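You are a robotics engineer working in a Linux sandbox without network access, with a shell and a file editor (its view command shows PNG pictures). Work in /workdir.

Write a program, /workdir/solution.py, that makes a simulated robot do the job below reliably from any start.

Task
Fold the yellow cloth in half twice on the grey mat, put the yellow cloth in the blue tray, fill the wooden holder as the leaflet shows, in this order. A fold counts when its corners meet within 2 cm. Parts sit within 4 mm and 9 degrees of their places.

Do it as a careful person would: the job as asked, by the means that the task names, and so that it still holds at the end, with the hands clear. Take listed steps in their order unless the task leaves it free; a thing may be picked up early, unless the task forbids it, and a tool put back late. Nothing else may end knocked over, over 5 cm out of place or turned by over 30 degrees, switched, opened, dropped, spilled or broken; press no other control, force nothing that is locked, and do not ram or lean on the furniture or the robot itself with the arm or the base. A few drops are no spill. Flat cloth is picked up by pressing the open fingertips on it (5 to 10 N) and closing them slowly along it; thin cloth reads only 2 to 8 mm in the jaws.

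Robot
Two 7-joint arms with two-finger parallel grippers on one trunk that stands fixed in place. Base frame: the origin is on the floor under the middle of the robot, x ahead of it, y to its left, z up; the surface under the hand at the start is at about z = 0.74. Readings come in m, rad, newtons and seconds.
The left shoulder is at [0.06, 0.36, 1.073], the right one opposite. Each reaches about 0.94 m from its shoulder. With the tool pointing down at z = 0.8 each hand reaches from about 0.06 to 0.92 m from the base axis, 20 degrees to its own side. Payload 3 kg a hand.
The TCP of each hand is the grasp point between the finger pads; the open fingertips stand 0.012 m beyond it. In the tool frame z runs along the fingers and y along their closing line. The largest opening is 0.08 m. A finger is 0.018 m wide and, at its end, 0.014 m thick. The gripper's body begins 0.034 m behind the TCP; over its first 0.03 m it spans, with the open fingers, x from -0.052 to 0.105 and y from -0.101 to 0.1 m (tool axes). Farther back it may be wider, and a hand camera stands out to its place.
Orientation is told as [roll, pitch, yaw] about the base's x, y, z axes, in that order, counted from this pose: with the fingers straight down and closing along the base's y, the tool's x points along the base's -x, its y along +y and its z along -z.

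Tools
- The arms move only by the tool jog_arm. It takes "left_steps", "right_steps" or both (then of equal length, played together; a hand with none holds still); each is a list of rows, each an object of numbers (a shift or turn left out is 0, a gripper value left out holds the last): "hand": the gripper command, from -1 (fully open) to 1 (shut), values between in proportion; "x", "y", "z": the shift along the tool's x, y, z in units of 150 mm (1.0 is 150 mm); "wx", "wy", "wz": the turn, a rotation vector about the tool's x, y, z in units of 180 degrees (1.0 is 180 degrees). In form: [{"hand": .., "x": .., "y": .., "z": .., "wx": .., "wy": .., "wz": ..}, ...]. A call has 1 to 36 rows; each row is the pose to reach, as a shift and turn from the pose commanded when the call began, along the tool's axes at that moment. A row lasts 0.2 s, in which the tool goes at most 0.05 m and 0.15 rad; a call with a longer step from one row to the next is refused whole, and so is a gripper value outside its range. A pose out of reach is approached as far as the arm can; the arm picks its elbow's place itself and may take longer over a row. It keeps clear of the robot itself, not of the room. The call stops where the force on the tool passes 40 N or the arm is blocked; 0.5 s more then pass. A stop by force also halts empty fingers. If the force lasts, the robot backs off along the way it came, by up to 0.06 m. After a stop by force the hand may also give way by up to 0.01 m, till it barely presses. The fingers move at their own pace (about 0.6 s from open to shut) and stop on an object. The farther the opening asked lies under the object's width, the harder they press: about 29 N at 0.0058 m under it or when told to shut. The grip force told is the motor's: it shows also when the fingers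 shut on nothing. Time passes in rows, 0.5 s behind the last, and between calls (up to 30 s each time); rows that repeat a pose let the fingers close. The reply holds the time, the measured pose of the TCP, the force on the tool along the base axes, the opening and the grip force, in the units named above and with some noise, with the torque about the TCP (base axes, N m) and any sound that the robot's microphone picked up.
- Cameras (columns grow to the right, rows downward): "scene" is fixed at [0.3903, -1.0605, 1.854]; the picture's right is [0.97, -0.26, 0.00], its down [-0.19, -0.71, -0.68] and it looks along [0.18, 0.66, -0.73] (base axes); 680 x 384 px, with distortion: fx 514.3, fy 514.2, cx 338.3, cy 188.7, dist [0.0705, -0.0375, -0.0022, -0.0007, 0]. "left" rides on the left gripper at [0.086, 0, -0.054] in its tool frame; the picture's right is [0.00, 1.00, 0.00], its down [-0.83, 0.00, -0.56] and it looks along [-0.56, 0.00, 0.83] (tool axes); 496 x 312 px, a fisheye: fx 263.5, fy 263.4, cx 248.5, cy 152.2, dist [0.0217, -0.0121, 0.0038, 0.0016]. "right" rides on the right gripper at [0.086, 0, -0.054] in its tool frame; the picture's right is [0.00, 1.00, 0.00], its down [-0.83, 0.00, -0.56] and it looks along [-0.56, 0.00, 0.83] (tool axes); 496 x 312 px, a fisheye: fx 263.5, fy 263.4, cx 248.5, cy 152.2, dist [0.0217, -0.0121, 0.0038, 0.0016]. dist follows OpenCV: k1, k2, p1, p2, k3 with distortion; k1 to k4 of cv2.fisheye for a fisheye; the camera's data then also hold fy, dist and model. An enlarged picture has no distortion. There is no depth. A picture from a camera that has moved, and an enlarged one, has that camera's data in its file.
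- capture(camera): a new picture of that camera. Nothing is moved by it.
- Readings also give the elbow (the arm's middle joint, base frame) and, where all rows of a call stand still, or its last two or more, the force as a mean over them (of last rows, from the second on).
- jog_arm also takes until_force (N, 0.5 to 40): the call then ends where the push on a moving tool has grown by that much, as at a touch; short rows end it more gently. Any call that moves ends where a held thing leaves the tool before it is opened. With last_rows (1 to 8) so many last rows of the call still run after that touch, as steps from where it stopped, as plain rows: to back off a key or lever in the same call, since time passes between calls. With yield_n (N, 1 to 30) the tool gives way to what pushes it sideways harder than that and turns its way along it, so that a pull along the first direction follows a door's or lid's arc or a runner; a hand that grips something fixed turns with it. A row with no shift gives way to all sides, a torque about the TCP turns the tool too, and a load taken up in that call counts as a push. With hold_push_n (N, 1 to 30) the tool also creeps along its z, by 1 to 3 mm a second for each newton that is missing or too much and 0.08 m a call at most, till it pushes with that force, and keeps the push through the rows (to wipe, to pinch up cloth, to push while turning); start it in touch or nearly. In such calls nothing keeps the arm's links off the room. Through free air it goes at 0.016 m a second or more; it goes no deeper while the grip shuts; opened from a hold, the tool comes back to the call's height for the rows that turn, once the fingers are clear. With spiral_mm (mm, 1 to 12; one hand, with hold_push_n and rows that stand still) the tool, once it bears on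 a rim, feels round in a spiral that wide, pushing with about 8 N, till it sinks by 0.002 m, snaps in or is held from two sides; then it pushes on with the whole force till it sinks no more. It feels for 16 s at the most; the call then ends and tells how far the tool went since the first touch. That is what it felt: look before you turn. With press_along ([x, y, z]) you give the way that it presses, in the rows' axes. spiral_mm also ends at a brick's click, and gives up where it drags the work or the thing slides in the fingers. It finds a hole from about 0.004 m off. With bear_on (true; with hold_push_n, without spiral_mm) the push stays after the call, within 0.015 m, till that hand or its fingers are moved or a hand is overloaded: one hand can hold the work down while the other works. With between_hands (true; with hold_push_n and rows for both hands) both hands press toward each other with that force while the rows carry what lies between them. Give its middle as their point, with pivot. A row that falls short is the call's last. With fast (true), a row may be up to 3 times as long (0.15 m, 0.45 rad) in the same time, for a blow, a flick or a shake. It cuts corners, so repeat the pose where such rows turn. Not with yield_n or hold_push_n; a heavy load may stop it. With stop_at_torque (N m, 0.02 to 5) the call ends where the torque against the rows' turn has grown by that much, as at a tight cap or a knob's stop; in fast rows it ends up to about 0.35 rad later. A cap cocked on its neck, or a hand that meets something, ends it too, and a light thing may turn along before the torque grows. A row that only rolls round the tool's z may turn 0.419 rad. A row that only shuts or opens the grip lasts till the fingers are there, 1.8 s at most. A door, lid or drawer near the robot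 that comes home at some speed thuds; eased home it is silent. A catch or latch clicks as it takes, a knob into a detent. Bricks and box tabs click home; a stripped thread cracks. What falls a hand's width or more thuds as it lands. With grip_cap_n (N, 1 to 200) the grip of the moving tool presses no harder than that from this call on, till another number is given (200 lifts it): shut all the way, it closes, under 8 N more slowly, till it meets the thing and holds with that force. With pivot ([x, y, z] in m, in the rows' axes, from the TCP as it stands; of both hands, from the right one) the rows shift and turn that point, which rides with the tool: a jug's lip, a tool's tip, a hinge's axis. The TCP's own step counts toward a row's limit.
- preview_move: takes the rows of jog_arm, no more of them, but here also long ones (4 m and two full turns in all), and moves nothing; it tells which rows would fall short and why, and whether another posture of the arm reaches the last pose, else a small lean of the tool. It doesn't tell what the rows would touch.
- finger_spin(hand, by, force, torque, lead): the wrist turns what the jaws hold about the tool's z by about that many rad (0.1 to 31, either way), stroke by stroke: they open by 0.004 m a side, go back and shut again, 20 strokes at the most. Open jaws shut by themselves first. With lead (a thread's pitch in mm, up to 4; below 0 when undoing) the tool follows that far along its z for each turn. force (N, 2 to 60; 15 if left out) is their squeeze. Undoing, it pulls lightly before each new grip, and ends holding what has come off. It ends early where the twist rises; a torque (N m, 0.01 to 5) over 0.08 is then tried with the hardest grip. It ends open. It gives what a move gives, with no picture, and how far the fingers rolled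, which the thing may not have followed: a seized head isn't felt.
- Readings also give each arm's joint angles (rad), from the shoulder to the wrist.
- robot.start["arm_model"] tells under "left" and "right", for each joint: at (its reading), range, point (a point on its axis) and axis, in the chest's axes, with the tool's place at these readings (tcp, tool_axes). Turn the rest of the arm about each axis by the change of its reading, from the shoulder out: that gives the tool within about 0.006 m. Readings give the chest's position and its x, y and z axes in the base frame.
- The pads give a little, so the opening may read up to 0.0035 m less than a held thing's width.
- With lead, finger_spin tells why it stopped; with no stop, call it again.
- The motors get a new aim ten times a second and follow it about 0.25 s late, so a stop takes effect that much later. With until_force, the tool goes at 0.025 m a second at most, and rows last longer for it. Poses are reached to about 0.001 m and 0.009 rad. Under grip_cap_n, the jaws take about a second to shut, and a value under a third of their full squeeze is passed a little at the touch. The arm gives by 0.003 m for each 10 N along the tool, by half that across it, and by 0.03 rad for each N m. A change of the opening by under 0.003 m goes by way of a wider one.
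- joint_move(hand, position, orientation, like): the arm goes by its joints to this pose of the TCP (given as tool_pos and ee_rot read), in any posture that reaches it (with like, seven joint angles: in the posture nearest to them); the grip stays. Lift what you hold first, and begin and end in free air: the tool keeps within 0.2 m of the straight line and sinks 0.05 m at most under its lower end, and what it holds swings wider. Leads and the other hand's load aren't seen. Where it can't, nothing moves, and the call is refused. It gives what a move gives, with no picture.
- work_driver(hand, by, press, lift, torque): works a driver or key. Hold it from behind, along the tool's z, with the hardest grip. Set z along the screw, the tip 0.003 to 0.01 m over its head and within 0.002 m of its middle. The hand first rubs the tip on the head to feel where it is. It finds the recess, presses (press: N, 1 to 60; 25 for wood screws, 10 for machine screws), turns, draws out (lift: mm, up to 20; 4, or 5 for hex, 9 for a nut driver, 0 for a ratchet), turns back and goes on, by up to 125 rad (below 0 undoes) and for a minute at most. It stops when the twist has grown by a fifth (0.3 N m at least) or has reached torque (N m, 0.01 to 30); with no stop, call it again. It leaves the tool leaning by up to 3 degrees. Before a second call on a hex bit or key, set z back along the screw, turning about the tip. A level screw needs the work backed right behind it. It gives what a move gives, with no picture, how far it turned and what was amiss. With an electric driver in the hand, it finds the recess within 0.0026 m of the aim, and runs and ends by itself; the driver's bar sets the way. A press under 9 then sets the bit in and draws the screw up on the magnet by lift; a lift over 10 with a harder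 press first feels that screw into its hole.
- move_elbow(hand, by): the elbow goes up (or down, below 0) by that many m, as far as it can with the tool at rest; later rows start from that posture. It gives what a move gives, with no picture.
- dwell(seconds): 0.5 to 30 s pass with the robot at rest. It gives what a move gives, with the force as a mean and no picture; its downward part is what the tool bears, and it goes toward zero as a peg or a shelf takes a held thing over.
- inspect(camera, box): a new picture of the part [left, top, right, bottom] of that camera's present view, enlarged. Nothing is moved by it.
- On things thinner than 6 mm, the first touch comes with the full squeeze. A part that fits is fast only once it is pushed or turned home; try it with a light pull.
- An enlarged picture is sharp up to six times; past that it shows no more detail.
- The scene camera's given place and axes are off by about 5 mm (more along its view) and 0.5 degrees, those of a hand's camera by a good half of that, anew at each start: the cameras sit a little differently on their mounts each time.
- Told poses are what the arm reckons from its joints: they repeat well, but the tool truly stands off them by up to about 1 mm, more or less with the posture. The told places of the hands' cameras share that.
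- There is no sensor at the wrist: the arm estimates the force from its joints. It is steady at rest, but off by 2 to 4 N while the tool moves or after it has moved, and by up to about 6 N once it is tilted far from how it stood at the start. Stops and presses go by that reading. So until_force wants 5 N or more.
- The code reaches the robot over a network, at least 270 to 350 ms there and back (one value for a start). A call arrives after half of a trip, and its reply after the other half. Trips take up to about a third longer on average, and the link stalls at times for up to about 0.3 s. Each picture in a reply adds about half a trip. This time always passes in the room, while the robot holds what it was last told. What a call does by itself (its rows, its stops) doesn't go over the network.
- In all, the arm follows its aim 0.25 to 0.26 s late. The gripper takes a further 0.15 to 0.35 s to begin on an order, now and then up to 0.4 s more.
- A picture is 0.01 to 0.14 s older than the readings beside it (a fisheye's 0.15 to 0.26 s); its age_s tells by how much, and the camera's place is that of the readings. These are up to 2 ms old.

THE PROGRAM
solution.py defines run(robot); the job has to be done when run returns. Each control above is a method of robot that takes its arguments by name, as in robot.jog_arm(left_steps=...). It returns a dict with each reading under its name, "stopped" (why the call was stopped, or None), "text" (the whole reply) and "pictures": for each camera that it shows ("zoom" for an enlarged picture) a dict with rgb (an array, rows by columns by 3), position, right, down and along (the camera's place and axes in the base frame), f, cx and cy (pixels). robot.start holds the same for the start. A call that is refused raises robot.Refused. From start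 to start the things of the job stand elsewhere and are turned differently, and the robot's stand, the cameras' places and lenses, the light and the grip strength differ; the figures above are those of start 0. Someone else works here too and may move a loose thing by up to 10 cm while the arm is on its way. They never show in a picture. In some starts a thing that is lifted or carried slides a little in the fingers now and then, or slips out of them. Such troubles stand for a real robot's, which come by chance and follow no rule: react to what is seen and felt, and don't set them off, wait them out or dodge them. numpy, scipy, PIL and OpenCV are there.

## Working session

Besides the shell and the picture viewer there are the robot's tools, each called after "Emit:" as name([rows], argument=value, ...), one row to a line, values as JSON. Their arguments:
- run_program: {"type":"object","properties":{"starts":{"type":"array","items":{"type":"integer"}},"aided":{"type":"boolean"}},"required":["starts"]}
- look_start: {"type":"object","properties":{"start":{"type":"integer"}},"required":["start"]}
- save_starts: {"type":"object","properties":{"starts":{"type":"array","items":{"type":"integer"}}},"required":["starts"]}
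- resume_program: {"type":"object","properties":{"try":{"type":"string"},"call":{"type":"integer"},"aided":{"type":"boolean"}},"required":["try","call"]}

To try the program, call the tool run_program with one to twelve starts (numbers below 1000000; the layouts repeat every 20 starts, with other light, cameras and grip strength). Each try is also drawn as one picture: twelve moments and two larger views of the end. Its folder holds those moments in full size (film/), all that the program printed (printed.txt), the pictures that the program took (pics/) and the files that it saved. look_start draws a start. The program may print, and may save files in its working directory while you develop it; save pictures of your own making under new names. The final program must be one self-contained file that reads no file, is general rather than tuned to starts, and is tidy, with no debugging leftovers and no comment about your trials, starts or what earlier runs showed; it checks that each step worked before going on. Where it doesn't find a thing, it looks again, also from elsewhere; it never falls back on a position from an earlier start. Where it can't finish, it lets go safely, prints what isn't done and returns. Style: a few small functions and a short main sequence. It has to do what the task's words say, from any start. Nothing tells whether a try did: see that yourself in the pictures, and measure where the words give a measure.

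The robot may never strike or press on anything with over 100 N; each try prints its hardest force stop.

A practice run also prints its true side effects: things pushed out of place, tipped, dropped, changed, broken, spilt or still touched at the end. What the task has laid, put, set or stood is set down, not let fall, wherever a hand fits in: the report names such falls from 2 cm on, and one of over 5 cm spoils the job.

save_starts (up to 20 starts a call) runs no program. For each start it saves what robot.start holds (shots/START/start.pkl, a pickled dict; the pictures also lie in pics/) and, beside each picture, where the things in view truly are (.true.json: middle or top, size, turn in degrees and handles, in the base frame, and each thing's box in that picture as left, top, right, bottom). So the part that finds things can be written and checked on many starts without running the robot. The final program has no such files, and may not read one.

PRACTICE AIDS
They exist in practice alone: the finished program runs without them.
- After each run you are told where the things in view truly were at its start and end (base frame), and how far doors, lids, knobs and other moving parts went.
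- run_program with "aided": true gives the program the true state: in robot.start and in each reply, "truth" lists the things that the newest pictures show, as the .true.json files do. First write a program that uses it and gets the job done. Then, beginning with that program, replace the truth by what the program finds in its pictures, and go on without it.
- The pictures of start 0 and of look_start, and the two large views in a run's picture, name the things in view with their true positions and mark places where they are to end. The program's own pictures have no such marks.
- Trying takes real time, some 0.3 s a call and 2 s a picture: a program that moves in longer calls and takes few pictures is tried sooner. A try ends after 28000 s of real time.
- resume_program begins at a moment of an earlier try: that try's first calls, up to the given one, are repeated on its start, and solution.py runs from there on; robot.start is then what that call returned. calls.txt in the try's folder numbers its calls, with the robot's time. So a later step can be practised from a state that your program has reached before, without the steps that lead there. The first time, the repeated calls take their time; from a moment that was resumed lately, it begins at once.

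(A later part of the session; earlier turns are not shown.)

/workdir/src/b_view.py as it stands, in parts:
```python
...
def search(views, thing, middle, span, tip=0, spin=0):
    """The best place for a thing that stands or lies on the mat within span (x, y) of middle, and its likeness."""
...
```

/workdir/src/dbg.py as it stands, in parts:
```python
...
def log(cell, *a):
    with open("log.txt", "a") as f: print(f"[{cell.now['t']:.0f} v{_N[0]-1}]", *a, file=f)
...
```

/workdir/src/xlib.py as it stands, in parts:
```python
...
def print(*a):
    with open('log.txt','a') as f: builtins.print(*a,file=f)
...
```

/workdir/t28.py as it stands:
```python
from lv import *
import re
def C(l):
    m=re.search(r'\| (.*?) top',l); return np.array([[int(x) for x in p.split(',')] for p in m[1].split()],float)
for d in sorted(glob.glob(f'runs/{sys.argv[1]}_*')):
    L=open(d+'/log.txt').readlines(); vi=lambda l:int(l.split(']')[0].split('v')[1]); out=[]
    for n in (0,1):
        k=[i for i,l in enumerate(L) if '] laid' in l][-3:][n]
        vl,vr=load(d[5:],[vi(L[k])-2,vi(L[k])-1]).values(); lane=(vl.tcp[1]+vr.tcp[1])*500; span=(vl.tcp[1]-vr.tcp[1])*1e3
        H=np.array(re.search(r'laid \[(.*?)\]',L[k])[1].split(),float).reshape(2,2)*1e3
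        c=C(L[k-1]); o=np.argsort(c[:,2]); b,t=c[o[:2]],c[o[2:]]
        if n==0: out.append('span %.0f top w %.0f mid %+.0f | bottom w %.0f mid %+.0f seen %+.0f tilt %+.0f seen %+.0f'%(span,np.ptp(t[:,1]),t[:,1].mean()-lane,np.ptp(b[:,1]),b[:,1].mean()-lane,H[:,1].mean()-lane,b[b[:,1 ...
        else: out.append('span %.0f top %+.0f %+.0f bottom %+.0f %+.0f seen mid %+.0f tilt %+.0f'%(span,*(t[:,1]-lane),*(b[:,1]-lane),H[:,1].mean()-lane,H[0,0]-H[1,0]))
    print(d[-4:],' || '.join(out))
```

Emit:
run_program(starts=[2240,2241,2242,2243,2245,2246,2247,2248,2249,2251,2252,2253], aided=true)

```text
start 2240: the program ran to its end; ended at 599 s after 284 calls; force stops 0; side effects: none; picture: runs/043_start2240/film.png
truly, at the start (base frame, m): yellow cloth middle [0.63, 0.098, 0.755], its own corners [[0.652, 0.12, 0.741], [0.682, 0.06, 0.741], [0.52, 0.056, 0.741], [0.588, 0.225, 0.743]], 27% lying open; grey mat top [0.78, 0.045, 0.74], turned -90.0 degrees; cloth tray top [0.591, 0.393, 0.744], turned -106.0 degrees; finger cot jar middle [0.632, -0.468, 0.769], turned -78.0 degrees; cleaner bottle middle [0.516, -0.148, 0.79], turned -97.0 degrees; oil bottle middle [0.49, -0.287, 0.787], turned -133.0 degrees; dusting brush middle [0.547, -0.328, 0.787], turned -91.0 degrees; deburring stone middle [0.575, -0.149, 0.777], turned -40.0 degrees; wooden holder middle [0.705, -0.285, 0.754], turned -90.0 degrees; blue tray middle [0.591, 0.393, 0.754], turned -106.0 degrees
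truly, at the end (base frame, m): yellow cloth middle [0.602, 0.097, 0.745], its own corners [[0.736, 0.163, 0.743], [0.483, 0.155, 0.744], [0.456, 0.152, 0.741], [0.736, 0.177, 0.747]], 47% lying open; grey mat top [0.78, 0.045, 0.74], turned -90.0 degrees; cloth tray top [0.591, 0.393, 0.744], turned -106.0 degrees; finger cot jar middle [0.632, -0.468, 0.769], turned -78.0 degrees; cleaner bottle middle [0.568, -0.244, 0.79], turned -97.0 degrees; oil bottle middle [0.49, -0.287, 0.787], turned -133.0 degrees; dusting brush middle [0.547, -0.328, 0.787], turned -91.0 degrees; deburring stone middle [0.55, -0.414, 0.777], turned -119.0 degrees; blue tray middle [0.591, 0.393, 0.754], turned -106.0 degrees; wooden holder middle [0.705, -0.285, 0.754], turned -90.0 degrees
Trying again: the cloth's hem does not lie straight
Trying again: the cloth's hem does not lie straight
Trying again: the cloth's hem does not lie straight
Trying again: the pinch missed the cloth
Not done

start 2241: the program ran to its end; ended at 450 s after 218 calls; force stops 0; side effects: none; picture: runs/043_start2241/film.png
truly, at the start (base frame, m): yellow cloth middle [0.671, 0.027, 0.755], its own corners [[0.684, 0.049, 0.741], [0.73, -0.003, 0.741], [0.573, -0.042, 0.741], [0.593, 0.153, 0.741]], 33% lying open; grey mat top [0.83, 0.045, 0.74], turned -90.0 degrees; cloth tray top [0.809, 0.371, 0.744], turned -60.0 degrees; finger cot jar middle [0.766, -0.073, 0.769], turned 50.0 degrees; cleaner bottle middle [0.549, -0.289, 0.79], turned 106.0 degrees; oil bottle middle [0.519, -0.123, 0.787], turned -96.0 degrees; dusting brush middle [0.633, -0.369, 0.787], turned -100.0 degrees; deburring stone middle [0.546, -0.211, 0.777], turned -104.0 degrees; wooden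 holder middle [0.755, -0.285, 0.754], turned -90.0 degrees; leaflet middle [0.969, -0.244, 0.873], turned -76.0 degrees
truly, at the end (base frame, m): yellow cloth middle [0.815, 0.37, 0.751], its own corners [[0.782, 0.281, 0.748], [0.779, 0.281, 0.759], [0.782, 0.278, 0.751], [0.79, 0.278, 0.747]], 25% lying open; grey mat top [0.83, 0.045, 0.74], turned -90.0 degrees; cloth tray top [0.809, 0.371, 0.744], turned -60.0 degrees; finger cot jar middle [0.678, -0.464, 0.769], turned 50.0 degrees; cleaner bottle middle [0.549, -0.289, 0.79], turned 106.0 degrees; oil bottle middle [0.628, -0.268, 0.787], turned -96.0 degrees; dusting brush middle [0.633, -0.369, 0.787], turned -100.0 degrees; deburring stone middle [0.578, -0.433, 0.777], turned -90.0 degrees; blue tray middle [0.809, 0.371, 0.754], turned -60.0 degrees; wooden holder middle [0.755, -0.285, 0.754], turned -90.0 degrees; leaflet middle [0.969, -0.244, 0.873], turned -76.0 degrees

start 2242: the program ran to its end; ended at 498 s after 256 calls; force stops 0; side effects: none; picture: runs/043_start2242/film.png
truly, at the start (base frame, m): yellow cloth middle [0.775, 0.117, 0.758], its own corners [[0.789, 0.141, 0.745], [0.832, 0.084, 0.741], [0.676, 0.083, 0.741], [0.699, 0.249, 0.742]], 34% lying open; grey mat top [0.93, 0.095, 0.74], turned -90.0 degrees; cloth tray top [0.784, 0.411, 0.744], turned -67.0 degrees; finger cot jar middle [0.678, -0.413, 0.769], turned 155.0 degrees; cleaner bottle middle [0.667, -0.159, 0.79], turned 149.0 degrees; oil bottle middle [0.81, -0.373, 0.787], turned -108.0 degrees; dusting brush middle [0.653, -0.237, 0.787], turned -105.0 degrees; deburring stone middle [0.745, -0.16, 0.777], turned -38.0 degrees; wooden holder middle [0.855, -0.235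, 0.754], turned -90.0 degrees
truly, at the end (base frame, m): yellow cloth middle [0.768, 0.056, 0.753], its own corners [[0.772, -0.068, 0.741], [0.741, 0.178, 0.765], [0.771, 0.175, 0.76], [0.795, -0.044, 0.745]], 28% lying open; grey mat top [0.93, 0.095, 0.74], turned -90.0 degrees; cloth tray top [0.784, 0.411, 0.744], turned -67.0 degrees; finger cot jar middle [0.678, -0.413, 0.769], turned 155.0 degrees; cleaner bottle middle [0.711, -0.306, 0.79], turned 148.0 degrees; oil bottle middle [0.81, -0.373, 0.787], turned -108.0 degrees; dusting brush middle [0.653, -0.237, 0.787], turned -105.0 degrees; deburring stone middle [0.732, -0.216, 0.777], turned -60.0 degrees; blue tray middle [0.784, 0.411, 0.754], turned -67.0 degrees; wooden holder middle [0.855, -0.235, 0.754], turned -90.0 degrees; leaflet middle [1.071, -0.17, 0.873], turned -76.0 degrees
Trying again: a corner of the cloth does not lie flat
Trying again: a corner of the cloth does not lie flat
Trying again: a corner of the cloth does not lie flat
Trying again: the cloth's hem does not lie straight
Trying again: the cloth's hem does not lie straight
Trying again: the cloth's hem does not lie straight
Trying again: the cloth is not in the fingers
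Trying again: the cloth does not show
Not done

start 2243: the program ran to its end; ended at 425 s after 208 calls; force stops 0; side effects: none; picture: runs/043_start2243/film.png
truly, at the start (base frame, m): yellow cloth middle [0.722, 0.027, 0.757], its own corners [[0.718, 0.045, 0.741], [0.781, 0.016, 0.741], [0.678, -0.081, 0.741], [0.595, 0.093, 0.742]], 31% lying open; grey mat top [0.88, 0.045, 0.74], turned -90.0 degrees; cloth tray top [0.844, 0.363, 0.744], turned -110.0 degrees; finger cot jar middle [0.654, -0.267, 0.769], turned 81.0 degrees; cleaner bottle middle [0.592, -0.069, 0.79], turned -98.0 degrees; oil bottle middle [0.709, -0.172, 0.787], turned 44.0 degrees; dusting brush middle [0.686, -0.36, 0.787], turned -86.0 degrees; deburring stone middle [0.594, -0.198, 0.777], turned -65.0 degrees; blue tray middle [0.844, 0.363, 0.754], turned -110.0 degrees; wooden holder middle [0.805, -0.285, 0.754], turned -90.0 degrees
truly, at the end (base frame, m): yellow cloth middle [0.847, 0.367, 0.748], its own corners [[0.758, 0.326, 0.745], [0.76, 0.331, 0.754], [0.756, 0.326, 0.748], [0.757, 0.324, 0.747]], 27% lying open; grey mat top [0.88, 0.045, 0.74], turned -90.0 degrees; cloth tray top [0.844, 0.363, 0.744], turned -110.0 degrees; finger cot jar middle [0.654, -0.267, 0.769], turned 81.0 degrees; cleaner bottle middle [0.635, -0.434, 0.79], turned -98.0 degrees; oil bottle middle [0.727, -0.454, 0.787], turned 44.0 degrees; dusting brush middle [0.686, -0.36, 0.787], turned -86.0 degrees; deburring stone middle [0.597, -0.344, 0.777], turned -121.0 degrees; blue tray middle [0.844, 0.363, 0.754], turned -110.0 degrees; wooden holder middle [0.805, -0.285, 0.754], turned -90.0 degrees

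start 2245: the program ran to its end; ended at 417 s after 202 calls; force stops 0; side effects: none; picture: runs/043_start2245/film.png
truly, at the start (base frame, m): yellow cloth middle [0.725, 0.081, 0.757], its own corners [[0.713, 0.114, 0.745], [0.777, 0.083, 0.741], [0.685, -0.024, 0.741], [0.592, 0.135, 0.742]], 30% lying open; grey mat top [0.83, 0.045, 0.74], turned -90.0 degrees; cloth tray top [0.794, 0.265, 0.744], turned -90.0 degrees; finger cot jar middle [0.604, -0.414, 0.769], turned -152.0 degrees; cleaner bottle middle [0.625, -0.064, 0.79], turned 98.0 degrees; oil bottle middle [0.596, -0.239, 0.787], turned 154.0 degrees; dusting brush middle [0.55, -0.321, 0.787], turned -109.0 degrees; deburring stone middle [0.652, -0.243, 0.777], turned -70.0 degrees; wooden holder middle [0.755, -0.285, 0.754], turned -90.0 degrees; blue tray middle [0.794, 0.265, 0.754], turned -90.0 degrees
truly, at the end (base frame, m): yellow cloth middle [0.797, 0.258, 0.75], its own corners [[0.725, 0.191, 0.745], [0.722, 0.2, 0.759], [0.724, 0.192, 0.751], [0.728, 0.188, 0.749]], 25% lying open; grey mat top [0.83, 0.045, 0.74], turned -90.0 degrees; cloth tray top [0.794, 0.265, 0.744], turned -90.0 degrees; finger cot jar middle [0.604, -0.414, 0.769], turned -152.0 degrees; cleaner bottle middle [0.697, -0.464, 0.79], turned 98.0 degrees; oil bottle middle [0.797, -0.464, 0.787], turned 154.0 degrees; dusting brush middle [0.55, -0.321, 0.787], turned -109.0 degrees; deburring stone middle [0.567, -0.503, 0.777], turned -89.0 degrees; blue tray middle [0.794, 0.265, 0.754], turned -90.0 degrees; wooden holder middle [0.755, -0.285, 0.754], turned -90.0 degrees

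start 2246: the program ran to its end; ended at 495 s after 241 calls; force stops 0; side effects: none; picture: runs/043_start2246/film.png
truly, at the start (base frame, m): yellow cloth middle [0.64, 0.078, 0.758], its own corners [[0.64, 0.116, 0.741], [0.697, 0.065, 0.741], [0.604, -0.036, 0.741], [0.52, 0.16, 0.741]], 31% lying open; grey mat top [0.78, 0.045, 0.74], turned -90.0 degrees; cloth tray top [0.605, 0.34, 0.744], turned -59.0 degrees; finger cot jar middle [0.555, -0.152, 0.769], turned 34.0 degrees; cleaner bottle middle [0.673, -0.115, 0.79], turned -2.0 degrees; oil bottle middle [0.476, -0.438, 0.787], turned 72.0 degrees; dusting brush middle [0.514, -0.22, 0.787], turned -96.0 degrees; deburring stone middle [0.593, -0.254, 0.777], turned -91.0 degrees; blue tray middle [0.605, 0.34, 0.754], turned -59.0 degrees; wooden holder middle [0.705, -0.285, 0.754], turned -90.0 degrees; leaflet middle [0.965, -0.359, 0.873], turned -91.0 degrees
truly, at the end (base frame, m): yellow cloth middle [0.604, 0.343, 0.749], its own corners [[0.59, 0.245, 0.748], [0.577, 0.248, 0.752], [0.575, 0.247, 0.754], [0.574, 0.252, 0.747]], 27% lying open; grey mat top [0.78, 0.045, 0.74], turned -90.0 degrees; cloth tray top [0.605, 0.34, 0.744], turned -59.0 degrees; finger cot jar middle [0.587, -0.455, 0.769], turned 34.0 degrees; cleaner bottle middle [0.567, -0.345, 0.79], turned -2.0 degrees; oil bottle middle [0.476, -0.438, 0.787], turned 72.0 degrees; dusting brush middle [0.487, -0.293, 0.787], turned -156.0 degrees; deburring stone middle [0.687, -0.453, 0.777], turned -91.0 degrees; blue tray middle [0.605, 0.34, 0.754], turned -59.0 degrees; wooden holder middle [0.705, -0.285, 0.754], turned -90.0 degrees

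start 2247: the program ran to its end; ended at 446 s after 215 calls; force stops 0; side effects: none; picture: runs/043_start2247/film.png
truly, at the start (base frame, m): yellow cloth middle [0.714, 0.106, 0.758], its own corners [[0.72, 0.129, 0.743], [0.766, 0.077, 0.741], [0.625, 0.044, 0.741], [0.611, 0.206, 0.742]], 29% lying open; grey mat top [0.88, 0.045, 0.74], turned -90.0 degrees; cloth tray top [0.828, 0.415, 0.744], turned -122.0 degrees; finger cot jar middle [0.589, -0.444, 0.769], turned 74.0 degrees; cleaner bottle middle [0.813, -0.14, 0.79], turned 68.0 degrees; oil bottle middle [0.731, -0.444, 0.787], turned 56.0 degrees; dusting brush middle [0.674, -0.264, 0.787], turned -123.0 degrees; deburring stone middle [0.719, -0.153, 0.777], turned -35.0 degrees; wooden holder middle [0.805, -0.285, 0.754], turned -90.0 degrees; blue tray middle [0.828, 0.415, 0.754], turned -122.0 degrees
truly, at the end (base frame, m): yellow cloth middle [0.842, 0.416, 0.751], its own corners [[0.847, 0.32, 0.748], [0.867, 0.331, 0.759], [0.861, 0.323, 0.756], [0.857, 0.318, 0.749]], 26% lying open; grey mat top [0.88, 0.045, 0.74], turned -90.0 degrees; cloth tray top [0.828, 0.415, 0.744], turned -122.0 degrees; finger cot jar middle [0.589, -0.444, 0.769], turned 74.0 degrees; cleaner bottle middle [0.598, -0.219, 0.79], turned 67.0 degrees; oil bottle middle [0.731, -0.444, 0.787], turned 56.0 degrees; dusting brush middle [0.674, -0.264, 0.787], turned -123.0 degrees; deburring stone middle [0.65, -0.348, 0.777], turned 90.0 degrees; blue tray middle [0.828, 0.415, 0.754], turned -122.0 degrees; wooden holder middle [0.805, -0.285, 0.754], turned -90.0 degrees

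start 2248: the program ran to its end; ended at 621 s after 285 calls; force stops 0; side effects: none; picture: runs/043_start2248/film.png
truly, at the start (base frame, m): yellow cloth middle [0.729, 0.059, 0.759], its own corners [[0.727, 0.076, 0.741], [0.78, 0.031, 0.741], [0.643, -0.009, 0.741], [0.636, 0.174, 0.742]], 32% lying open; grey mat top [0.88, -0.005, 0.74], turned -90.0 degrees; cloth tray top [0.856, 0.309, 0.744], turned -110.0 degrees; finger cot jar middle [0.745, -0.555, 0.769], turned 74.0 degrees; cleaner bottle middle [0.795, -0.193, 0.79], turned -109.0 degrees; oil bottle middle [0.703, -0.25, 0.787], turned -80.0 degrees; dusting brush middle [0.63, -0.351, 0.787], turned -70.0 degrees; deburring stone middle [0.635, -0.225, 0.777], turned -59.0 degrees; blue tray middle [0.856, 0.309, 0.754], turned -110.0 degrees; wooden holder middle [0.805, -0.335, 0.754], turned -90.0 degrees
truly, at the end (base frame, m): yellow cloth middle [0.818, 0.074, 0.753], its own corners [[0.732, 0.149, 0.744], [0.788, 0.022, 0.741], [0.753, 0.047, 0.75], [0.763, 0.144, 0.741]], 26% lying open; grey mat top [0.88, -0.005, 0.74], turned -90.0 degrees; cloth tray top [0.856, 0.309, 0.744], turned -110.0 degrees; finger cot jar middle [0.745, -0.555, 0.769], turned 74.0 degrees; cleaner bottle middle [0.663, -0.436, 0.79], turned -108.0 degrees; oil bottle middle [0.679, -0.287, 0.787], turned -80.0 degrees; dusting brush middle [0.63, -0.351, 0.787], turned -70.0 degrees; deburring stone middle [0.594, -0.277, 0.777], turned -91.0 degrees; blue tray middle [0.856, 0.309, 0.754], turned -110.0 degrees; wooden holder middle [0.805, -0.335, 0.754], turned -90.0 degrees
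Trying again: the fingers did not get all of the hem
Trying again: the fingers did not get all of the hem
Trying again: the fingers did not get all of the hem
Trying again: a hand did not get to where it was sent
Trying again: a hand did not get to where it was sent
Not done

start 2249: the program ran to its end; ended at 608 s after 286 calls; force stops 0; side effects: none; picture: runs/043_start2249/film.png
truly, at the start (base frame, m): yellow cloth middle [0.693, -0.011, 0.757], its own corners [[0.691, 0.01, 0.741], [0.748, -0.035, 0.741], [0.619, -0.102, 0.741], [0.586, 0.083, 0.741]], 30% lying open; grey mat top [0.88, -0.005, 0.74], turned -90.0 degrees; cloth tray top [0.846, 0.258, 0.744], turned -127.0 degrees; finger cot jar middle [0.668, -0.165, 0.769], turned 146.0 degrees; cleaner bottle middle [0.66, -0.432, 0.79], turned 107.0 degrees; oil bottle middle [0.577, -0.155, 0.787], turned -97.0 degrees; dusting brush middle [0.647, -0.345, 0.787], turned -59.0 degrees; deburring stone middle [0.67, -0.302, 0.777], turned -38.0 degrees; wooden holder middle [0.805, -0.335, 0.754], turned -90.0 degrees
truly, at the end (base frame, m): yellow cloth middle [0.865, 0.254, 0.75], its own corners [[0.857, 0.157, 0.745], [0.853, 0.158, 0.757], [0.855, 0.155, 0.749], [0.868, 0.157, 0.747]], 26% lying open; grey mat top [0.88, -0.005, 0.74], turned -90.0 degrees; cloth tray top [0.846, 0.258, 0.744], turned -127.0 degrees; finger cot jar middle [0.724, -0.513, 0.769], turned 146.0 degrees; cleaner bottle middle [0.66, -0.432, 0.79], turned 107.0 degrees; oil bottle middle [0.63, -0.544, 0.787], turned 164.0 degrees; dusting brush middle [0.647, -0.345, 0.787], turned -59.0 degrees; deburring stone middle [0.59, -0.392, 0.777], turned 90.0 degrees; blue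 tray middle [0.846, 0.258, 0.754], turned -127.0 degrees; wooden holder middle [0.805, -0.335, 0.754], turned -90.0 degrees
Trying again: the oil bottle slipped
Trying again: the oil bottle slipped
Trying again: the oil bottle slipped

start 2251: the program ran to its end; ended at 398 s after 201 calls; force stops 0; side effects: none; picture: runs/043_start2251/film.png
truly, at the start (base frame, m): yellow cloth middle [0.706, 0.113, 0.756], its own corners [[0.694, 0.14, 0.742], [0.77, 0.111, 0.741], [0.669, -0.006, 0.741], [0.577, 0.174, 0.742]], 33% lying open; grey mat top [0.83, 0.045, 0.74], turned -90.0 degrees; cloth tray top [0.708, 0.39, 0.744], turned -66.0 degrees; finger cot jar middle [0.576, -0.437, 0.769], turned -43.0 degrees; cleaner bottle middle [0.676, -0.075, 0.79], turned -157.0 degrees; oil bottle middle [0.582, -0.301, 0.787], turned -56.0 degrees; dusting brush middle [0.665, -0.337, 0.787], turned -80.0 degrees; deburring stone middle [0.578, -0.233, 0.777], turned -74.0 degrees; wooden holder middle [0.755, -0.285, 0.754], turned -90.0 degrees; blue tray middle [0.708, 0.39, 0.754], turned -66.0 degrees
truly, at the end (base frame, m): yellow cloth middle [0.707, 0.393, 0.749], its own corners [[0.686, 0.302, 0.745], [0.674, 0.299, 0.751], [0.67, 0.297, 0.753], [0.668, 0.307, 0.746]], 26% lying open; grey mat top [0.83, 0.045, 0.74], turned -90.0 degrees; cloth tray top [0.708, 0.39, 0.744], turned -66.0 degrees; finger cot jar middle [0.576, -0.437, 0.769], turned -43.0 degrees; cleaner bottle middle [0.676, -0.464, 0.79], turned -158.0 degrees; oil bottle middle [0.582, -0.301, 0.787], turned -56.0 degrees; dusting brush middle [0.665, -0.337, 0.787], turned -80.0 degrees; deburring stone middle [0.578, -0.233, 0.777], turned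 -74.0 degrees; blue tray middle [0.708, 0.39, 0.754], turned -66.0 degrees; wooden holder middle [0.755, -0.285, 0.754], turned -90.0 degrees

start 2252: the program ran to its end; ended at 471 s after 231 calls; force stops 0; side effects: none; picture: runs/043_start2252/film.png
truly, at the start (base frame, m): yellow cloth middle [0.711, 0.052, 0.759], its own corners [[0.722, 0.07, 0.743], [0.762, 0.008, 0.741], [0.62, -0.003, 0.741], [0.635, 0.169, 0.742]], 27% lying open; grey mat top [0.83, -0.005, 0.74], turned -90.0 degrees; cloth tray top [0.773, 0.286, 0.744], turned -117.0 degrees; finger cot jar middle [0.751, -0.512, 0.769], turned -23.0 degrees; cleaner bottle middle [0.692, -0.118, 0.79], turned -15.0 degrees; oil bottle middle [0.53, -0.118, 0.787], turned -54.0 degrees; dusting brush middle [0.63, -0.419, 0.787], turned -73.0 degrees; deburring stone middle [0.709, -0.173, 0.777], turned -43.0 degrees; wooden holder middle [0.755, -0.335, 0.754], turned -90.0 degrees; blue tray middle [0.773, 0.286, 0.754], turned -117.0 degrees
truly, at the end (base frame, m): yellow cloth middle [0.776, 0.276, 0.754], its own corners [[0.683, 0.263, 0.745], [0.68, 0.264, 0.756], [0.676, 0.262, 0.747], [0.686, 0.242, 0.748]], 25% lying open; grey mat top [0.83, -0.005, 0.74], turned -90.0 degrees; cloth tray top [0.773, 0.286, 0.744], turned -117.0 degrees; finger cot jar middle [0.751, -0.512, 0.769], turned -23.0 degrees; cleaner bottle middle [0.617, -0.318, 0.79], turned -15.0 degrees; oil bottle middle [0.587, -0.498, 0.787], turned -54.0 degrees; dusting brush middle [0.63, -0.419, 0.787], turned -73.0 degrees; deburring stone middle [0.548, -0.379, 0.777], turned -90.0 degrees; blue tray middle [0.773, 0.286, 0.754], turned -117.0 degrees; wooden holder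 middle [0.755, -0.335, 0.754], turned -90.0 degrees
Trying again: the fingers did not get all of the hem

start 2253: the program ran to its end; ended at 393 s after 193 calls; force stops 0; side effects: none; picture: runs/043_start2253/film.png
truly, at the start (base frame, m): yellow cloth middle [0.697, 0.046, 0.755], its own corners [[0.72, 0.073, 0.741], [0.754, 0.01, 0.741], [0.593, -0.029, 0.741], [0.623, 0.179, 0.741]], 35% lying open; grey mat top [0.88, 0.045, 0.74], turned -90.0 degrees; cloth tray top [0.738, 0.367, 0.744], turned -68.0 degrees; finger cot jar middle [0.614, -0.264, 0.769], turned 45.0 degrees; cleaner bottle middle [0.683, -0.125, 0.79], turned 150.0 degrees; oil bottle middle [0.623, -0.446, 0.787], turned 80.0 degrees; dusting brush middle [0.69, -0.34, 0.787], turned -122.0 degrees; deburring stone middle [0.694, -0.272, 0.777], turned -91.0 degrees
truly, at the end (base frame, m): yellow cloth middle [0.742, 0.364, 0.748], its own corners [[0.695, 0.275, 0.746], [0.696, 0.281, 0.76], [0.698, 0.276, 0.752], [0.697, 0.274, 0.749]], 26% lying open; grey mat top [0.88, 0.045, 0.74], turned -90.0 degrees; cloth tray top [0.738, 0.367, 0.744], turned -68.0 degrees; finger cot jar middle [0.599, -0.306, 0.769], turned 45.0 degrees; cleaner bottle middle [0.715, -0.457, 0.79], turned 150.0 degrees; oil bottle middle [0.623, -0.446, 0.787], turned 80.0 degrees; dusting brush middle [0.69, -0.34, 0.787], turned -122.0 degrees; deburring stone middle [0.694, -0.272, 0.777], turned -91.0 degrees; blue tray middle [0.738, 0.367, 0.754], turned -68.0 degrees; wooden holder middle [0.805, -0.285, 0.754], turned -90.0 degrees
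```

```bash
cd /workdir; python3 sm.py 043; python3 rel2.py 043; cat lg.sh pl.sh tv.py
```

```text
2240 0 12 v12:o0.27 SP v17:o0.58 SP v22:o0.98 F w1.9/2.4 SHORT@271 UNWIND@271 v34:(9,11,291) SP v39:(2,15,293) SP v44:(38,75,295) SP v49:o0.9 F w2.6/1.9 v59:(8,14,291) TU v61:(8,15,292) F !cloth's_hem_does_not_lie UNWIND@526 v64:(8,15,292) F !cloth's_hem_does_not_lie UNWIND@546 v67:(8,15,292) F !cloth's_hem_does_not_lie UNWIND@567 v70:(8,15,292) SP !pinch_missed_the_cloth
2241 0 12 v12:o0.33 SP v25:o0.74 F w2.2/1.9 v37:(7,10,296) TU v39:(7,9,292) F w3.0/2.6 v53:(5,8,14) ST w4.4 v60:(4,9,17)
2242 0 12 v12:o0.34 SP v17:o0.84 F !corner_of_the_cloth_does v18:o0.84 F !corner_of_the_cloth_does v19:o0.84 F !corner_of_the_cloth_does v20:o0.84 SP v25:o0.85 F w2.9/9.5 v37:(14,15,302) TU v39:(7,14,300) F !cloth's_hem_does_not_lie v42:(7,14,300) F !cloth's_hem_does_not_lie v45:(7,14,300) F !cloth's_hem_does_not_lie v48:(7,14,300) SP STOP@382 !cloth_is_not_in_the SHORT@400 v52:(7,21,191) SP !cloth_does_not_show
2243 1 12 v15:o0.31 SP v20:o0.88 F w1.7/1.1 v32:(4,10,294) TU v34:(5,10,293) F w2.5/2.2 v48:(2,3,12) ST w5.0 v55:(2,3,10)
2245 0 12 v15:o0.3 SP v20:o0.96 F w1.9/1.9 v32:(4,12,290) TU v34:(6,11,290) F w2.2/2.2 v48:(5,6,17) ST w5.1 v55:(6,6,17)
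2246 1 12 v18:o0.31 SP v23:o0.78 SP v28:o0.88 F w8.9/1.7 v40:(8,11,302) TU v42:(6,9,299) F w2.9/2.5 UNWIND@429 v54:(4,8,16) ST w4.2 v61:(3,7,17)
2247 0 12 v9:o0.29 SP v22:o0.77 F w1.6/1.8 v34:(11,19,299) TU v36:(8,17,296) F w2.7/3.1 v50:(9,13,33) ST w4.8 v57:(9,10,25)
2248 0 12 v12:o0.32 SP v21:o0.75 SP v26:o0.9 F w2.2/2.0 v36:(9,9,294) TU v38:(5,13,290) F w2.9/2.5 v52:(12,29,171) ST w2.3 !fingers_did_not_get_all v55:(16,29,169) ST w2.5 !fingers_did_not_get_all v58:(17,29,168) ST w2.5 !fingers_did_not_get_all v61:(16,26,166) SP v66:(32,44,139) SP STOP@594 !hand_did_not_get_to v69:(32,44,139) SP SHORT@616 !hand_did_not_get_to
2249 1 12 STOP@78 !oil_bottle_slipped v11:o0.3 STOP@122 !oil_bottle_slipped v24:o0.3 STOP@223 !oil_bottle_slipped v31:o0.3 SP v40:o0.78 F w2.0/2.0 v52:(11,11,299) TU v54:(9,9,296) F w3.0/2.6 v68:(3,8,13) ST w4.6 v75:(5,9,18)
2251 1 12 v9:o0.33 SP v14:o0.71 SP v19:o0.84 F w2.6/2.2 v29:(8,13,295) TU v31:(5,12,294) F w2.2/2.2 v45:(4,12,19) ST w3.7 v52:(5,11,19)
2252 0 12 v15:o0.27 SP v20:o0.76 F w2.0/2.0 v34:(13,20,303) TU v36:(13,20,300) F w1.4/2.4 !fingers_did_not_get_all v42:(19,21,291) F w3.7/2.4 v56:(7,14,21) ST w4.1 v63:(7,10,24)
2253 1 12 v9:o0.35 SP v18:o0.86 F w1.8/1.7 v30:(3,8,293) TU v32:(2,8,293) F w2.7/2.4 v46:(3,4,15) ST w4.2 v53:(4,4,15)
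fold1 L | R: laid>opened>end
2241  13, -6,29 >  -4, -7,12 >  -5, -5, 0 |  14, -6,22 >   3, -6, 9 >   3, -5, 8
2243  17, -7,28 >   1,  0, 6 >   2,  0, 4 |  16, 15,17 >   6,  7, 8 >   5,  6, 6
2245  15, -5,24 >  -1,  0, 4 >  -1,  0, 4 |  17,  8,23 >   4,  2,13 >   3,  2,11
2246  10, -6,19 >  -6,-10, 9 >  -7, -9, 1 |  13, -9,19 >   1, -9, 0 >   2, -8,-1
2247   6,-12,21 >  -6, -9, 7 >  -6, -8, 4 |  27,-20, 7 >  21, -8,16 >  17, -6, 7
2249  12, -4,23 >  -7, -7,10 >  -8, -7, 0 |  17, -6,20 >   5, -6, 8 >   5, -6, 8
2251  16,  1, 8 >   8, -1, 1 >  12, -3, 3 |  13, -1,25 >  -3, -4, 7 >  -5, -5, 3
2252   7,-11,26 > -13,-15,16 > -15,-13, 2 |  17, -9,19 >   6, -8, 9 >   7, -8, 8
2253  13, -2,21 >  -1,  1, 5 >   0,  1, 3 |  15, -5,21 >   2,  1, 8 >   2,  1, 8
fold2 laid|opened|end
2241  -7, -8, 3  10, -5,21   9, -7,26 |  -7, -8,-1  -3, -2, 3  -3, -3,12 |  -8, -8,-1  -4, -1, 3  -4, -3,11 =14
2243  -2, -1, 3  15, -3,24  13,  0,27 |  -1, -1, 1   7, -2,10  -1,  1, 3 |  -1, -1, 1   7, -2,10  -1,  1, 3 =12
2245  -3, -4, 4  12, -5,24  12, -5,24 |  -3, -4, 5   8, -3,19   1, -2,12 |  -3, -4, 4   7, -2,15   1, -2, 6 =17
2246 -11,-12, 2   9,  3,15   7, -1,24 | -11,-12, 3  -4, -2, 7  -8, -3, 9 | -11,-12, 2  -5, -2, 6  -8, -3, 8 =16
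2247 -10, -8, 6   6, -8,21   7,-27,29 | -10, -8, 7  -8,-14,13  -9,-28,16 | -10, -8, 4  -8,-13,11  -9,-28,16 =33
2249  -8,-10, 4   8,  2,21   7, -5,27 |  -7,-10, 2  -1,  0, 3  -2, -2,11 |  -7,-10, 2  -1,  0, 3  -2, -2,11 =13
2251 -11,-17, 4   6, -6,24   4, -4,34 | -11,-16,-1  -7, -6, 6 -10, -4, 9 | -11,-16, 0  -8, -5, 7 -10, -2, 9 =19
2252 -13,-17, 4   8,  1,23   8,-17,24 | -13,-16, 2  -6, -1, 4  -1,-13,19 | -13,-16, 2  -6, -1, 3  -5, -9,15 =21
2253  -2, -3, 3  14, -2,22  14, -2,22 |  -2, -3, 2   3, -6,13  -1, -5, 5 |  -2, -3, 2   3, -6,13  -1, -5, 4 =15
stow laid|opened|end
2241  -7, -7, 3  -1, -1, 7   0, -4,10 |  -7, -6, 2  -3,  2, 8   2,  2,11 |  -7, -5,-1  -3,  2, 3   2,  3,11 =17
2243  -2, -1, 5   0,  0, 6  -1,  1, 8 |  -3, -1, 4   4, -1, 7  -2,  1, 8 |  -2,  0, 2   5,  0, 9  -1,  2, 3 =10
2245  -3, -4, 1   3,  1, 7   0, -1, 7 |  -4, -3, 2   7,  2,10  -1,  1, 6 |  -3, -3, 4   9,  2,14   1,  1, 6 =17
2246 -12,-12, 3  -3, -2, 8  -5, -2,13 | -12,-10, 5  -2,  0, 8  -3,  2,12 | -14,-10, 1  -5,  0, 5  -5,  2, 7 =17
2247  -6, -5, 5  -9, -9, 5 -17,-19, 3 |  -8, -7, 5 -11,-10, 4 -13,-17, 2 | -10, -3, 1 -11,-10, 8 -12,-19,11 =25
2249  -8, -8, 6   3,  2, 7   4, -1, 9 |  -8, -7, 3   2,  4, 6   3,  3, 8 |  -9, -6, 2   0,  3, 4   4,  2,12 =18
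2251 -14,-13, 0  -9, -6, 8  -7, -2,15 | -13,-12,-4  -7, -3,10  -8,  0,15 | -12,-14,-1 -10, -2, 5 -10,  2, 7 =19
2252 -15,-13, 5  -2,  1,11  -4, -3,10 | -14,-12, 5   0,  4,10   0,  2,10 | -17,-12, 3  -4,  6, 2   0,  3,11 =24
2253  -2, -1, 2  -1, -3, 4  -3, -4, 2 |  -2, -1, 3   4, -4, 7  -1, -2, 4 |  -2, -1, 3   5, -3,14   0, -3, 6 =15
#!/bin/bash
# lg.sh run starts... : cloth part of the log
r=$1; shift
for s in "$@"; do echo "== $s"; grep -v "seen\|label\|plan \|gripped\|in hand\|set down\|edges\|over rim\|lowered\|SEATED" runs/${r}_start$s/log.txt | sed 's/np.int64//g;s/np.float64//g' | sed -E 's/([0-9]\.[0-9]{4})[0-9]+/\1/g' | cut -c1-${W:-170}; done
#!/bin/bash
# pl.sh run start from to : parts log, compact
awk -v a=$3 -v b=${4:-99999} '{t=substr($1,2)+0} t>=a && t<=b' runs/$1_start$2/log.txt | sed -E "s/np.float64//g; s/ +/ /g; s/([0-9]\.[0-9]{3})[0-9]+/\1/g; s/([0-9]{2})\.[0-9]+/\1/g; s/, 'foot_top_z.*//; s/\b0\./\./g; s/ \. / 0 /g; s/ \. / 0 /g; s/deburring //; s/dusting //; s/ bottle//; s/finger cot //; s/'//g" | cut -c1-${W:-150}
"""tv.py cols half run/start:idx,... : rectified top views with the true corners numbered"""
from lv import *
ims=[];lab=[]; h=float(sys.argv[2]); N=260
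for a in sys.argv[3:]:
    run,idx=a.split(':'); run=run.replace('/','_start')
    for i,v in load(run,[int(k) for k in idx.split(',')]).items():
        t=v.T.get('yellow cloth'); m=np.array(t['centre']); s=np.linspace(h,-h,N)
        P=v.pixels(grid(m[0]+s,m[1]+s,[MAT+.002]).reshape(N,N,3)).astype(np.float32); im=cv2.convertScaleAbs(cv2.remap(bgr(v),P,None,1),alpha=1.3)
        for k,p in enumerate(v.pixels(np.array(t['own_corners']))):
            r,c=np.unravel_index(norm(P-p).argmin(),(N,N)); cv2.circle(im,(int(c),int(r)),2,(255,0,255),-1); cv2.putText(im,str(k),(int(c)+3,int(r)),0,.4,(255,0,255))
        ims.append(im); lab.append(f'{run[-4:]} v{i}')
cv2.imwrite('v/a.png',mont(ims,int(sys.argv[1]),1,lab))
```

```bash
cd /workdir && cat > t30.py <<'E'
import sys,glob,re,numpy as np
for d in sorted(glob.glob(f'runs/{sys.argv[1]}_*')):
    cur=[];st=''
    for l in list(open(d+'/log.txt'))+['']:
        if 'STEP' in l: st=l.split()[-1]
        m=re.search(r'pull ([\d.]+) \[(.*?)\] \[(.*?)\]',l)
        if m: cur.append((float(m[1]),*map(float,m[2].split()),*[float(x)*1e3 for x in m[3].split(',')]))
        elif cur:
            c=np.array(cur); print(d[-4:],st[:2],'%.0f-%.0f'%(c[0,0]*1e3,c[-1,0]*1e3),' '.join('%.0f'%x for x in c[:,2]-c[:,1]),'w %.1f %.1f'%tuple(c[-1,3:])); cur=[]
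E
python3 t30.py 043 | awk '{s[$1]=s[$1]" | "substr($0,6)} END{for(k in s) print k s[k]}' | sort | cut -c1-330; python3 t28.py 043 2>&1 | tail -12
```

```text
2240 | sp 125-140 -1 1 6 10 w 3.8 2.9 | sp 154-244 1 0 1 -1 -2 -1 -2 -2 0 -0 1 -1 -2 -0 -2 0 2 3 5 w 2.4 2.9 | fo 268-276 -0 2 2 w 1.9 2.4 | sp 241-266 2 2 -0 2 -1 6 w 4.3 3.1 | sp 248-268 0 2 1 3 8 w 2.6 10.6 | sp 247-268 1 0 0 6 13 w 7.0 2.9 | fo 266-276 2 2 2 w 2.6 1.9
2241 | sp 155-230 2 1 2 1 2 1 2 0 2 1 1 2 3 3 4 8 w 2.2 3.3 | fo 252-273 1 0 1 2 1 w 1.9 1.9 | fo 118-129 4 2 3 w 3.0 2.6
2242 | sp 145-215 1 2 2 2 2 3 3 2 2 4 4 4 4 6 10 w 2.4 3.5 | sp 232-257 3 3 3 4 5 11 w 2.6 2.6 | fo 263-276 4 4 6 8 w 2.9 2.6 | sp 125-135 14 13 9 w 3.1 3.5 | sp 172-262 2 3 1 2 3 2 2 2 3 3 3 5 5 5 4 4 5 8 9 w 4.4 4.0 | sp 246-268 4 5 7 8 12 w 4.4 4.0
2243 | sp 144-264 -2 -2 0 0 -1 0 -2 -1 0 -2 -0 -0 -1 -1 0 -2 -2 -2 -1 0 0 1 1 3 6 w 2.2 2.5 | fo 266-276 -1 0 1 w 1.7 1.1 | fo 122-133 1 0 1 w 2.5 2.2
2245 | sp 144-239 1 -0 1 2 0 1 1 2 -0 1 -1 0 1 1 2 2 1 1 2 8 w 2.6 2.9 | fo 266-276 2 1 2 w 1.9 1.9 | fo 123-134 1 1 4 w 2.2 2.2
2246 | sp 161-268 0 1 1 1 2 3 2 3 4 2 2 1 -1 0 0 0 3 3 3 3 5 14 w 2.7 2.7 | sp 212-232 2 1 1 2 9 w 2.7 3.4 | fo 259-276 -0 2 2 3 2 w 8.7 1.7 | fo 121-131 2 2 5 w 2.9 2.5
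2247 | sp 125-240 2 2 2 2 2 2 2 1 1 2 3 0 1 2 2 4 2 1 1 2 1 2 4 10 w 2.6 3.4 | fo 244-264 2 1 -1 2 9 w 1.6 1.8 | fo 119-129 1 2 7 w 2.7 3.1
2248 | sp 145-235 -1 -0 -1 0 0 1 1 0 0 -0 -1 -0 -0 -1 -0 1 1 4 7 w 2.9 2.7 | sp 215-240 1 1 1 3 5 9 w 2.6 4.2 | fo 261-276 1 2 2 1 w 2.2 2.0 | fo 116-126 0 1 7 w 2.9 2.5 | sp 155-190 -1 0 1 1 2 3 6 9 w 3.6 2.7
2249 | sp 135-268 0 0 1 -0 0 2 2 2 2 1 -1 0 2 2 2 2 1 2 1 0 1 2 3 1 2 3 5 10 w 3.0 3.0 | fo 254-275 2 2 2 2 7 w 2.0 2.0 | fo 117-127 1 2 3 w 3.0 2.6
2251 | sp 153-258 -2 0 -1 -0 -1 -0 -1 -1 -0 -0 -0 -1 -0 -1 -1 -0 -1 -1 -1 1 3 6 w 2.6 3.0 | sp 199-254 -2 -1 -0 -1 -1 -1 -1 -0 0 1 3 7 w 2.2 3.3 | fo 265-276 -0 0 1 w 2.6 2.2 | fo 119-129 1 0 4 w 2.2 2.2
2252 | sp 127-242 2 1 0 -1 2 4 0 2 2 2 3 1 2 -0 2 0 0 4 -2 2 -1 4 5 10 w 2.7 2.7 | fo 250-270 2 -0 0 2 3 w 1.7 2.0 | fo 121-132 1 3 7 w 3.7 2.4
2253 | sp 161-261 2 1 2 4 4 4 3 3 2 2 2 2 3 3 2 1 3 1 3 5 9 w 2.2 2.7 | fo 258-276 3 3 4 4 4 w 1.8 1.7 | fo 117-128 1 2 6 w 2.7 2.4
2240 span 277 top w 274 mid -3 | bottom w 287 mid -1 seen -3 tilt -2 seen -2 || span 276 top +145 -136 bottom -138 +153 seen mid +8 tilt +5
2241 span 272 top w 290 mid -6 | bottom w 286 mid +3 seen +2 tilt +6 seen +6 || span 128 top +69 +67 bottom +82 +72 seen mid +9 tilt +4
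Traceback (most recent call last):
  File "/workdir/t28.py", line 8, in <module>
    k=[i for i,l in enumerate(L) if '] laid' in l][-3:][n]
      ~~~~~~~~~~~~~~~~~~~~~~~~~~~~~~~~~~~~~~~~~~~~~~~~~^^^
IndexError: list index out of range
```

```bash
cd /workdir && python3 tv.py 6 0.22 043/2240:34,59,61,62,64,67 043/2242:17,25,37,39,40,41 043/2248:36,38,41,52 043/2247:34,50 && W=260 ./lg.sh 043 2240 | grep -v pull | sed -n '12,24p'
```

```text
[179 v19] span 0.2388 | 570,224,337 560,-55,347 583,-84,86 561,199,68 top 359 open 0.1 d 264 270 398
[187 v21] drawn -0.0255 | 619,221,163 608,-48,172 478,-87,3 467,202,2 top 186 open 0.54 d 217 222 375
[205 v22] LOOK [0.305 0.296] 0.084 | 755,221,14 773,-62,15 485,-90,3 470,204,2 top 17 open 0.98 d 284 286 412
[205 v22] STEP fold
[221 v24] pressed [(0.0026), (0.0024)] [-0.147, 0.454, 0.335, 2.576, -0.536, 0.147, -0.885]
[223 v26] slid -0.012 | 708,239,15 709,-49,16 420,-57,-2 418,235,1 top 17 open 1.0 d 288 290 413
[227 v26] joints [[-2.349, 0.091], [-0.719, -0.075]] | 708,239,15 709,-49,16 420,-57,-2 418,235,1 top 17 open 1.0 d 288 290 413
[235 v27] SCOOP [0.0019, 0.0024] | 703,238,15 701,-51,15 433,-46,38 434,220,37 top 38 open 0.97 d 266 269 393
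[250 v29] drawn 0.0014 | 439,232,1 443,-55,7 620,-50,181 620,225,181 top 181 open 0.64 d 248 255 380
[252 v31] drawn -5.5511e-17 | 442,232,1 444,-55,7 620,-50,190 620,224,187 top 190 open 0.64 d 254 258 383
[260 v32] laid [ 0.444  0.225  0.446 -0.051] | 439,231,1 444,-55,7 458,-52,30 456,221,26 top 30 open 0.49 d 27 32 286
[262 v33] opened | 438,232,1 440,-57,2 440,-58,15 439,227,16 top 16 open 0.5 d 13 16 290
[270 v33] LAG [[0.078, -0.138, 0.187, 89.897, -15.172, -0.115], [0.111, -0.161, 0.173, -0.699, -0.399, -0.177]] ['left hand out of reach, approached as far as the arm can: row 1 (row 1: joint 5, 6 at its end (1 is at the shoulder); short by 0.013 m and 0.0 rad
```

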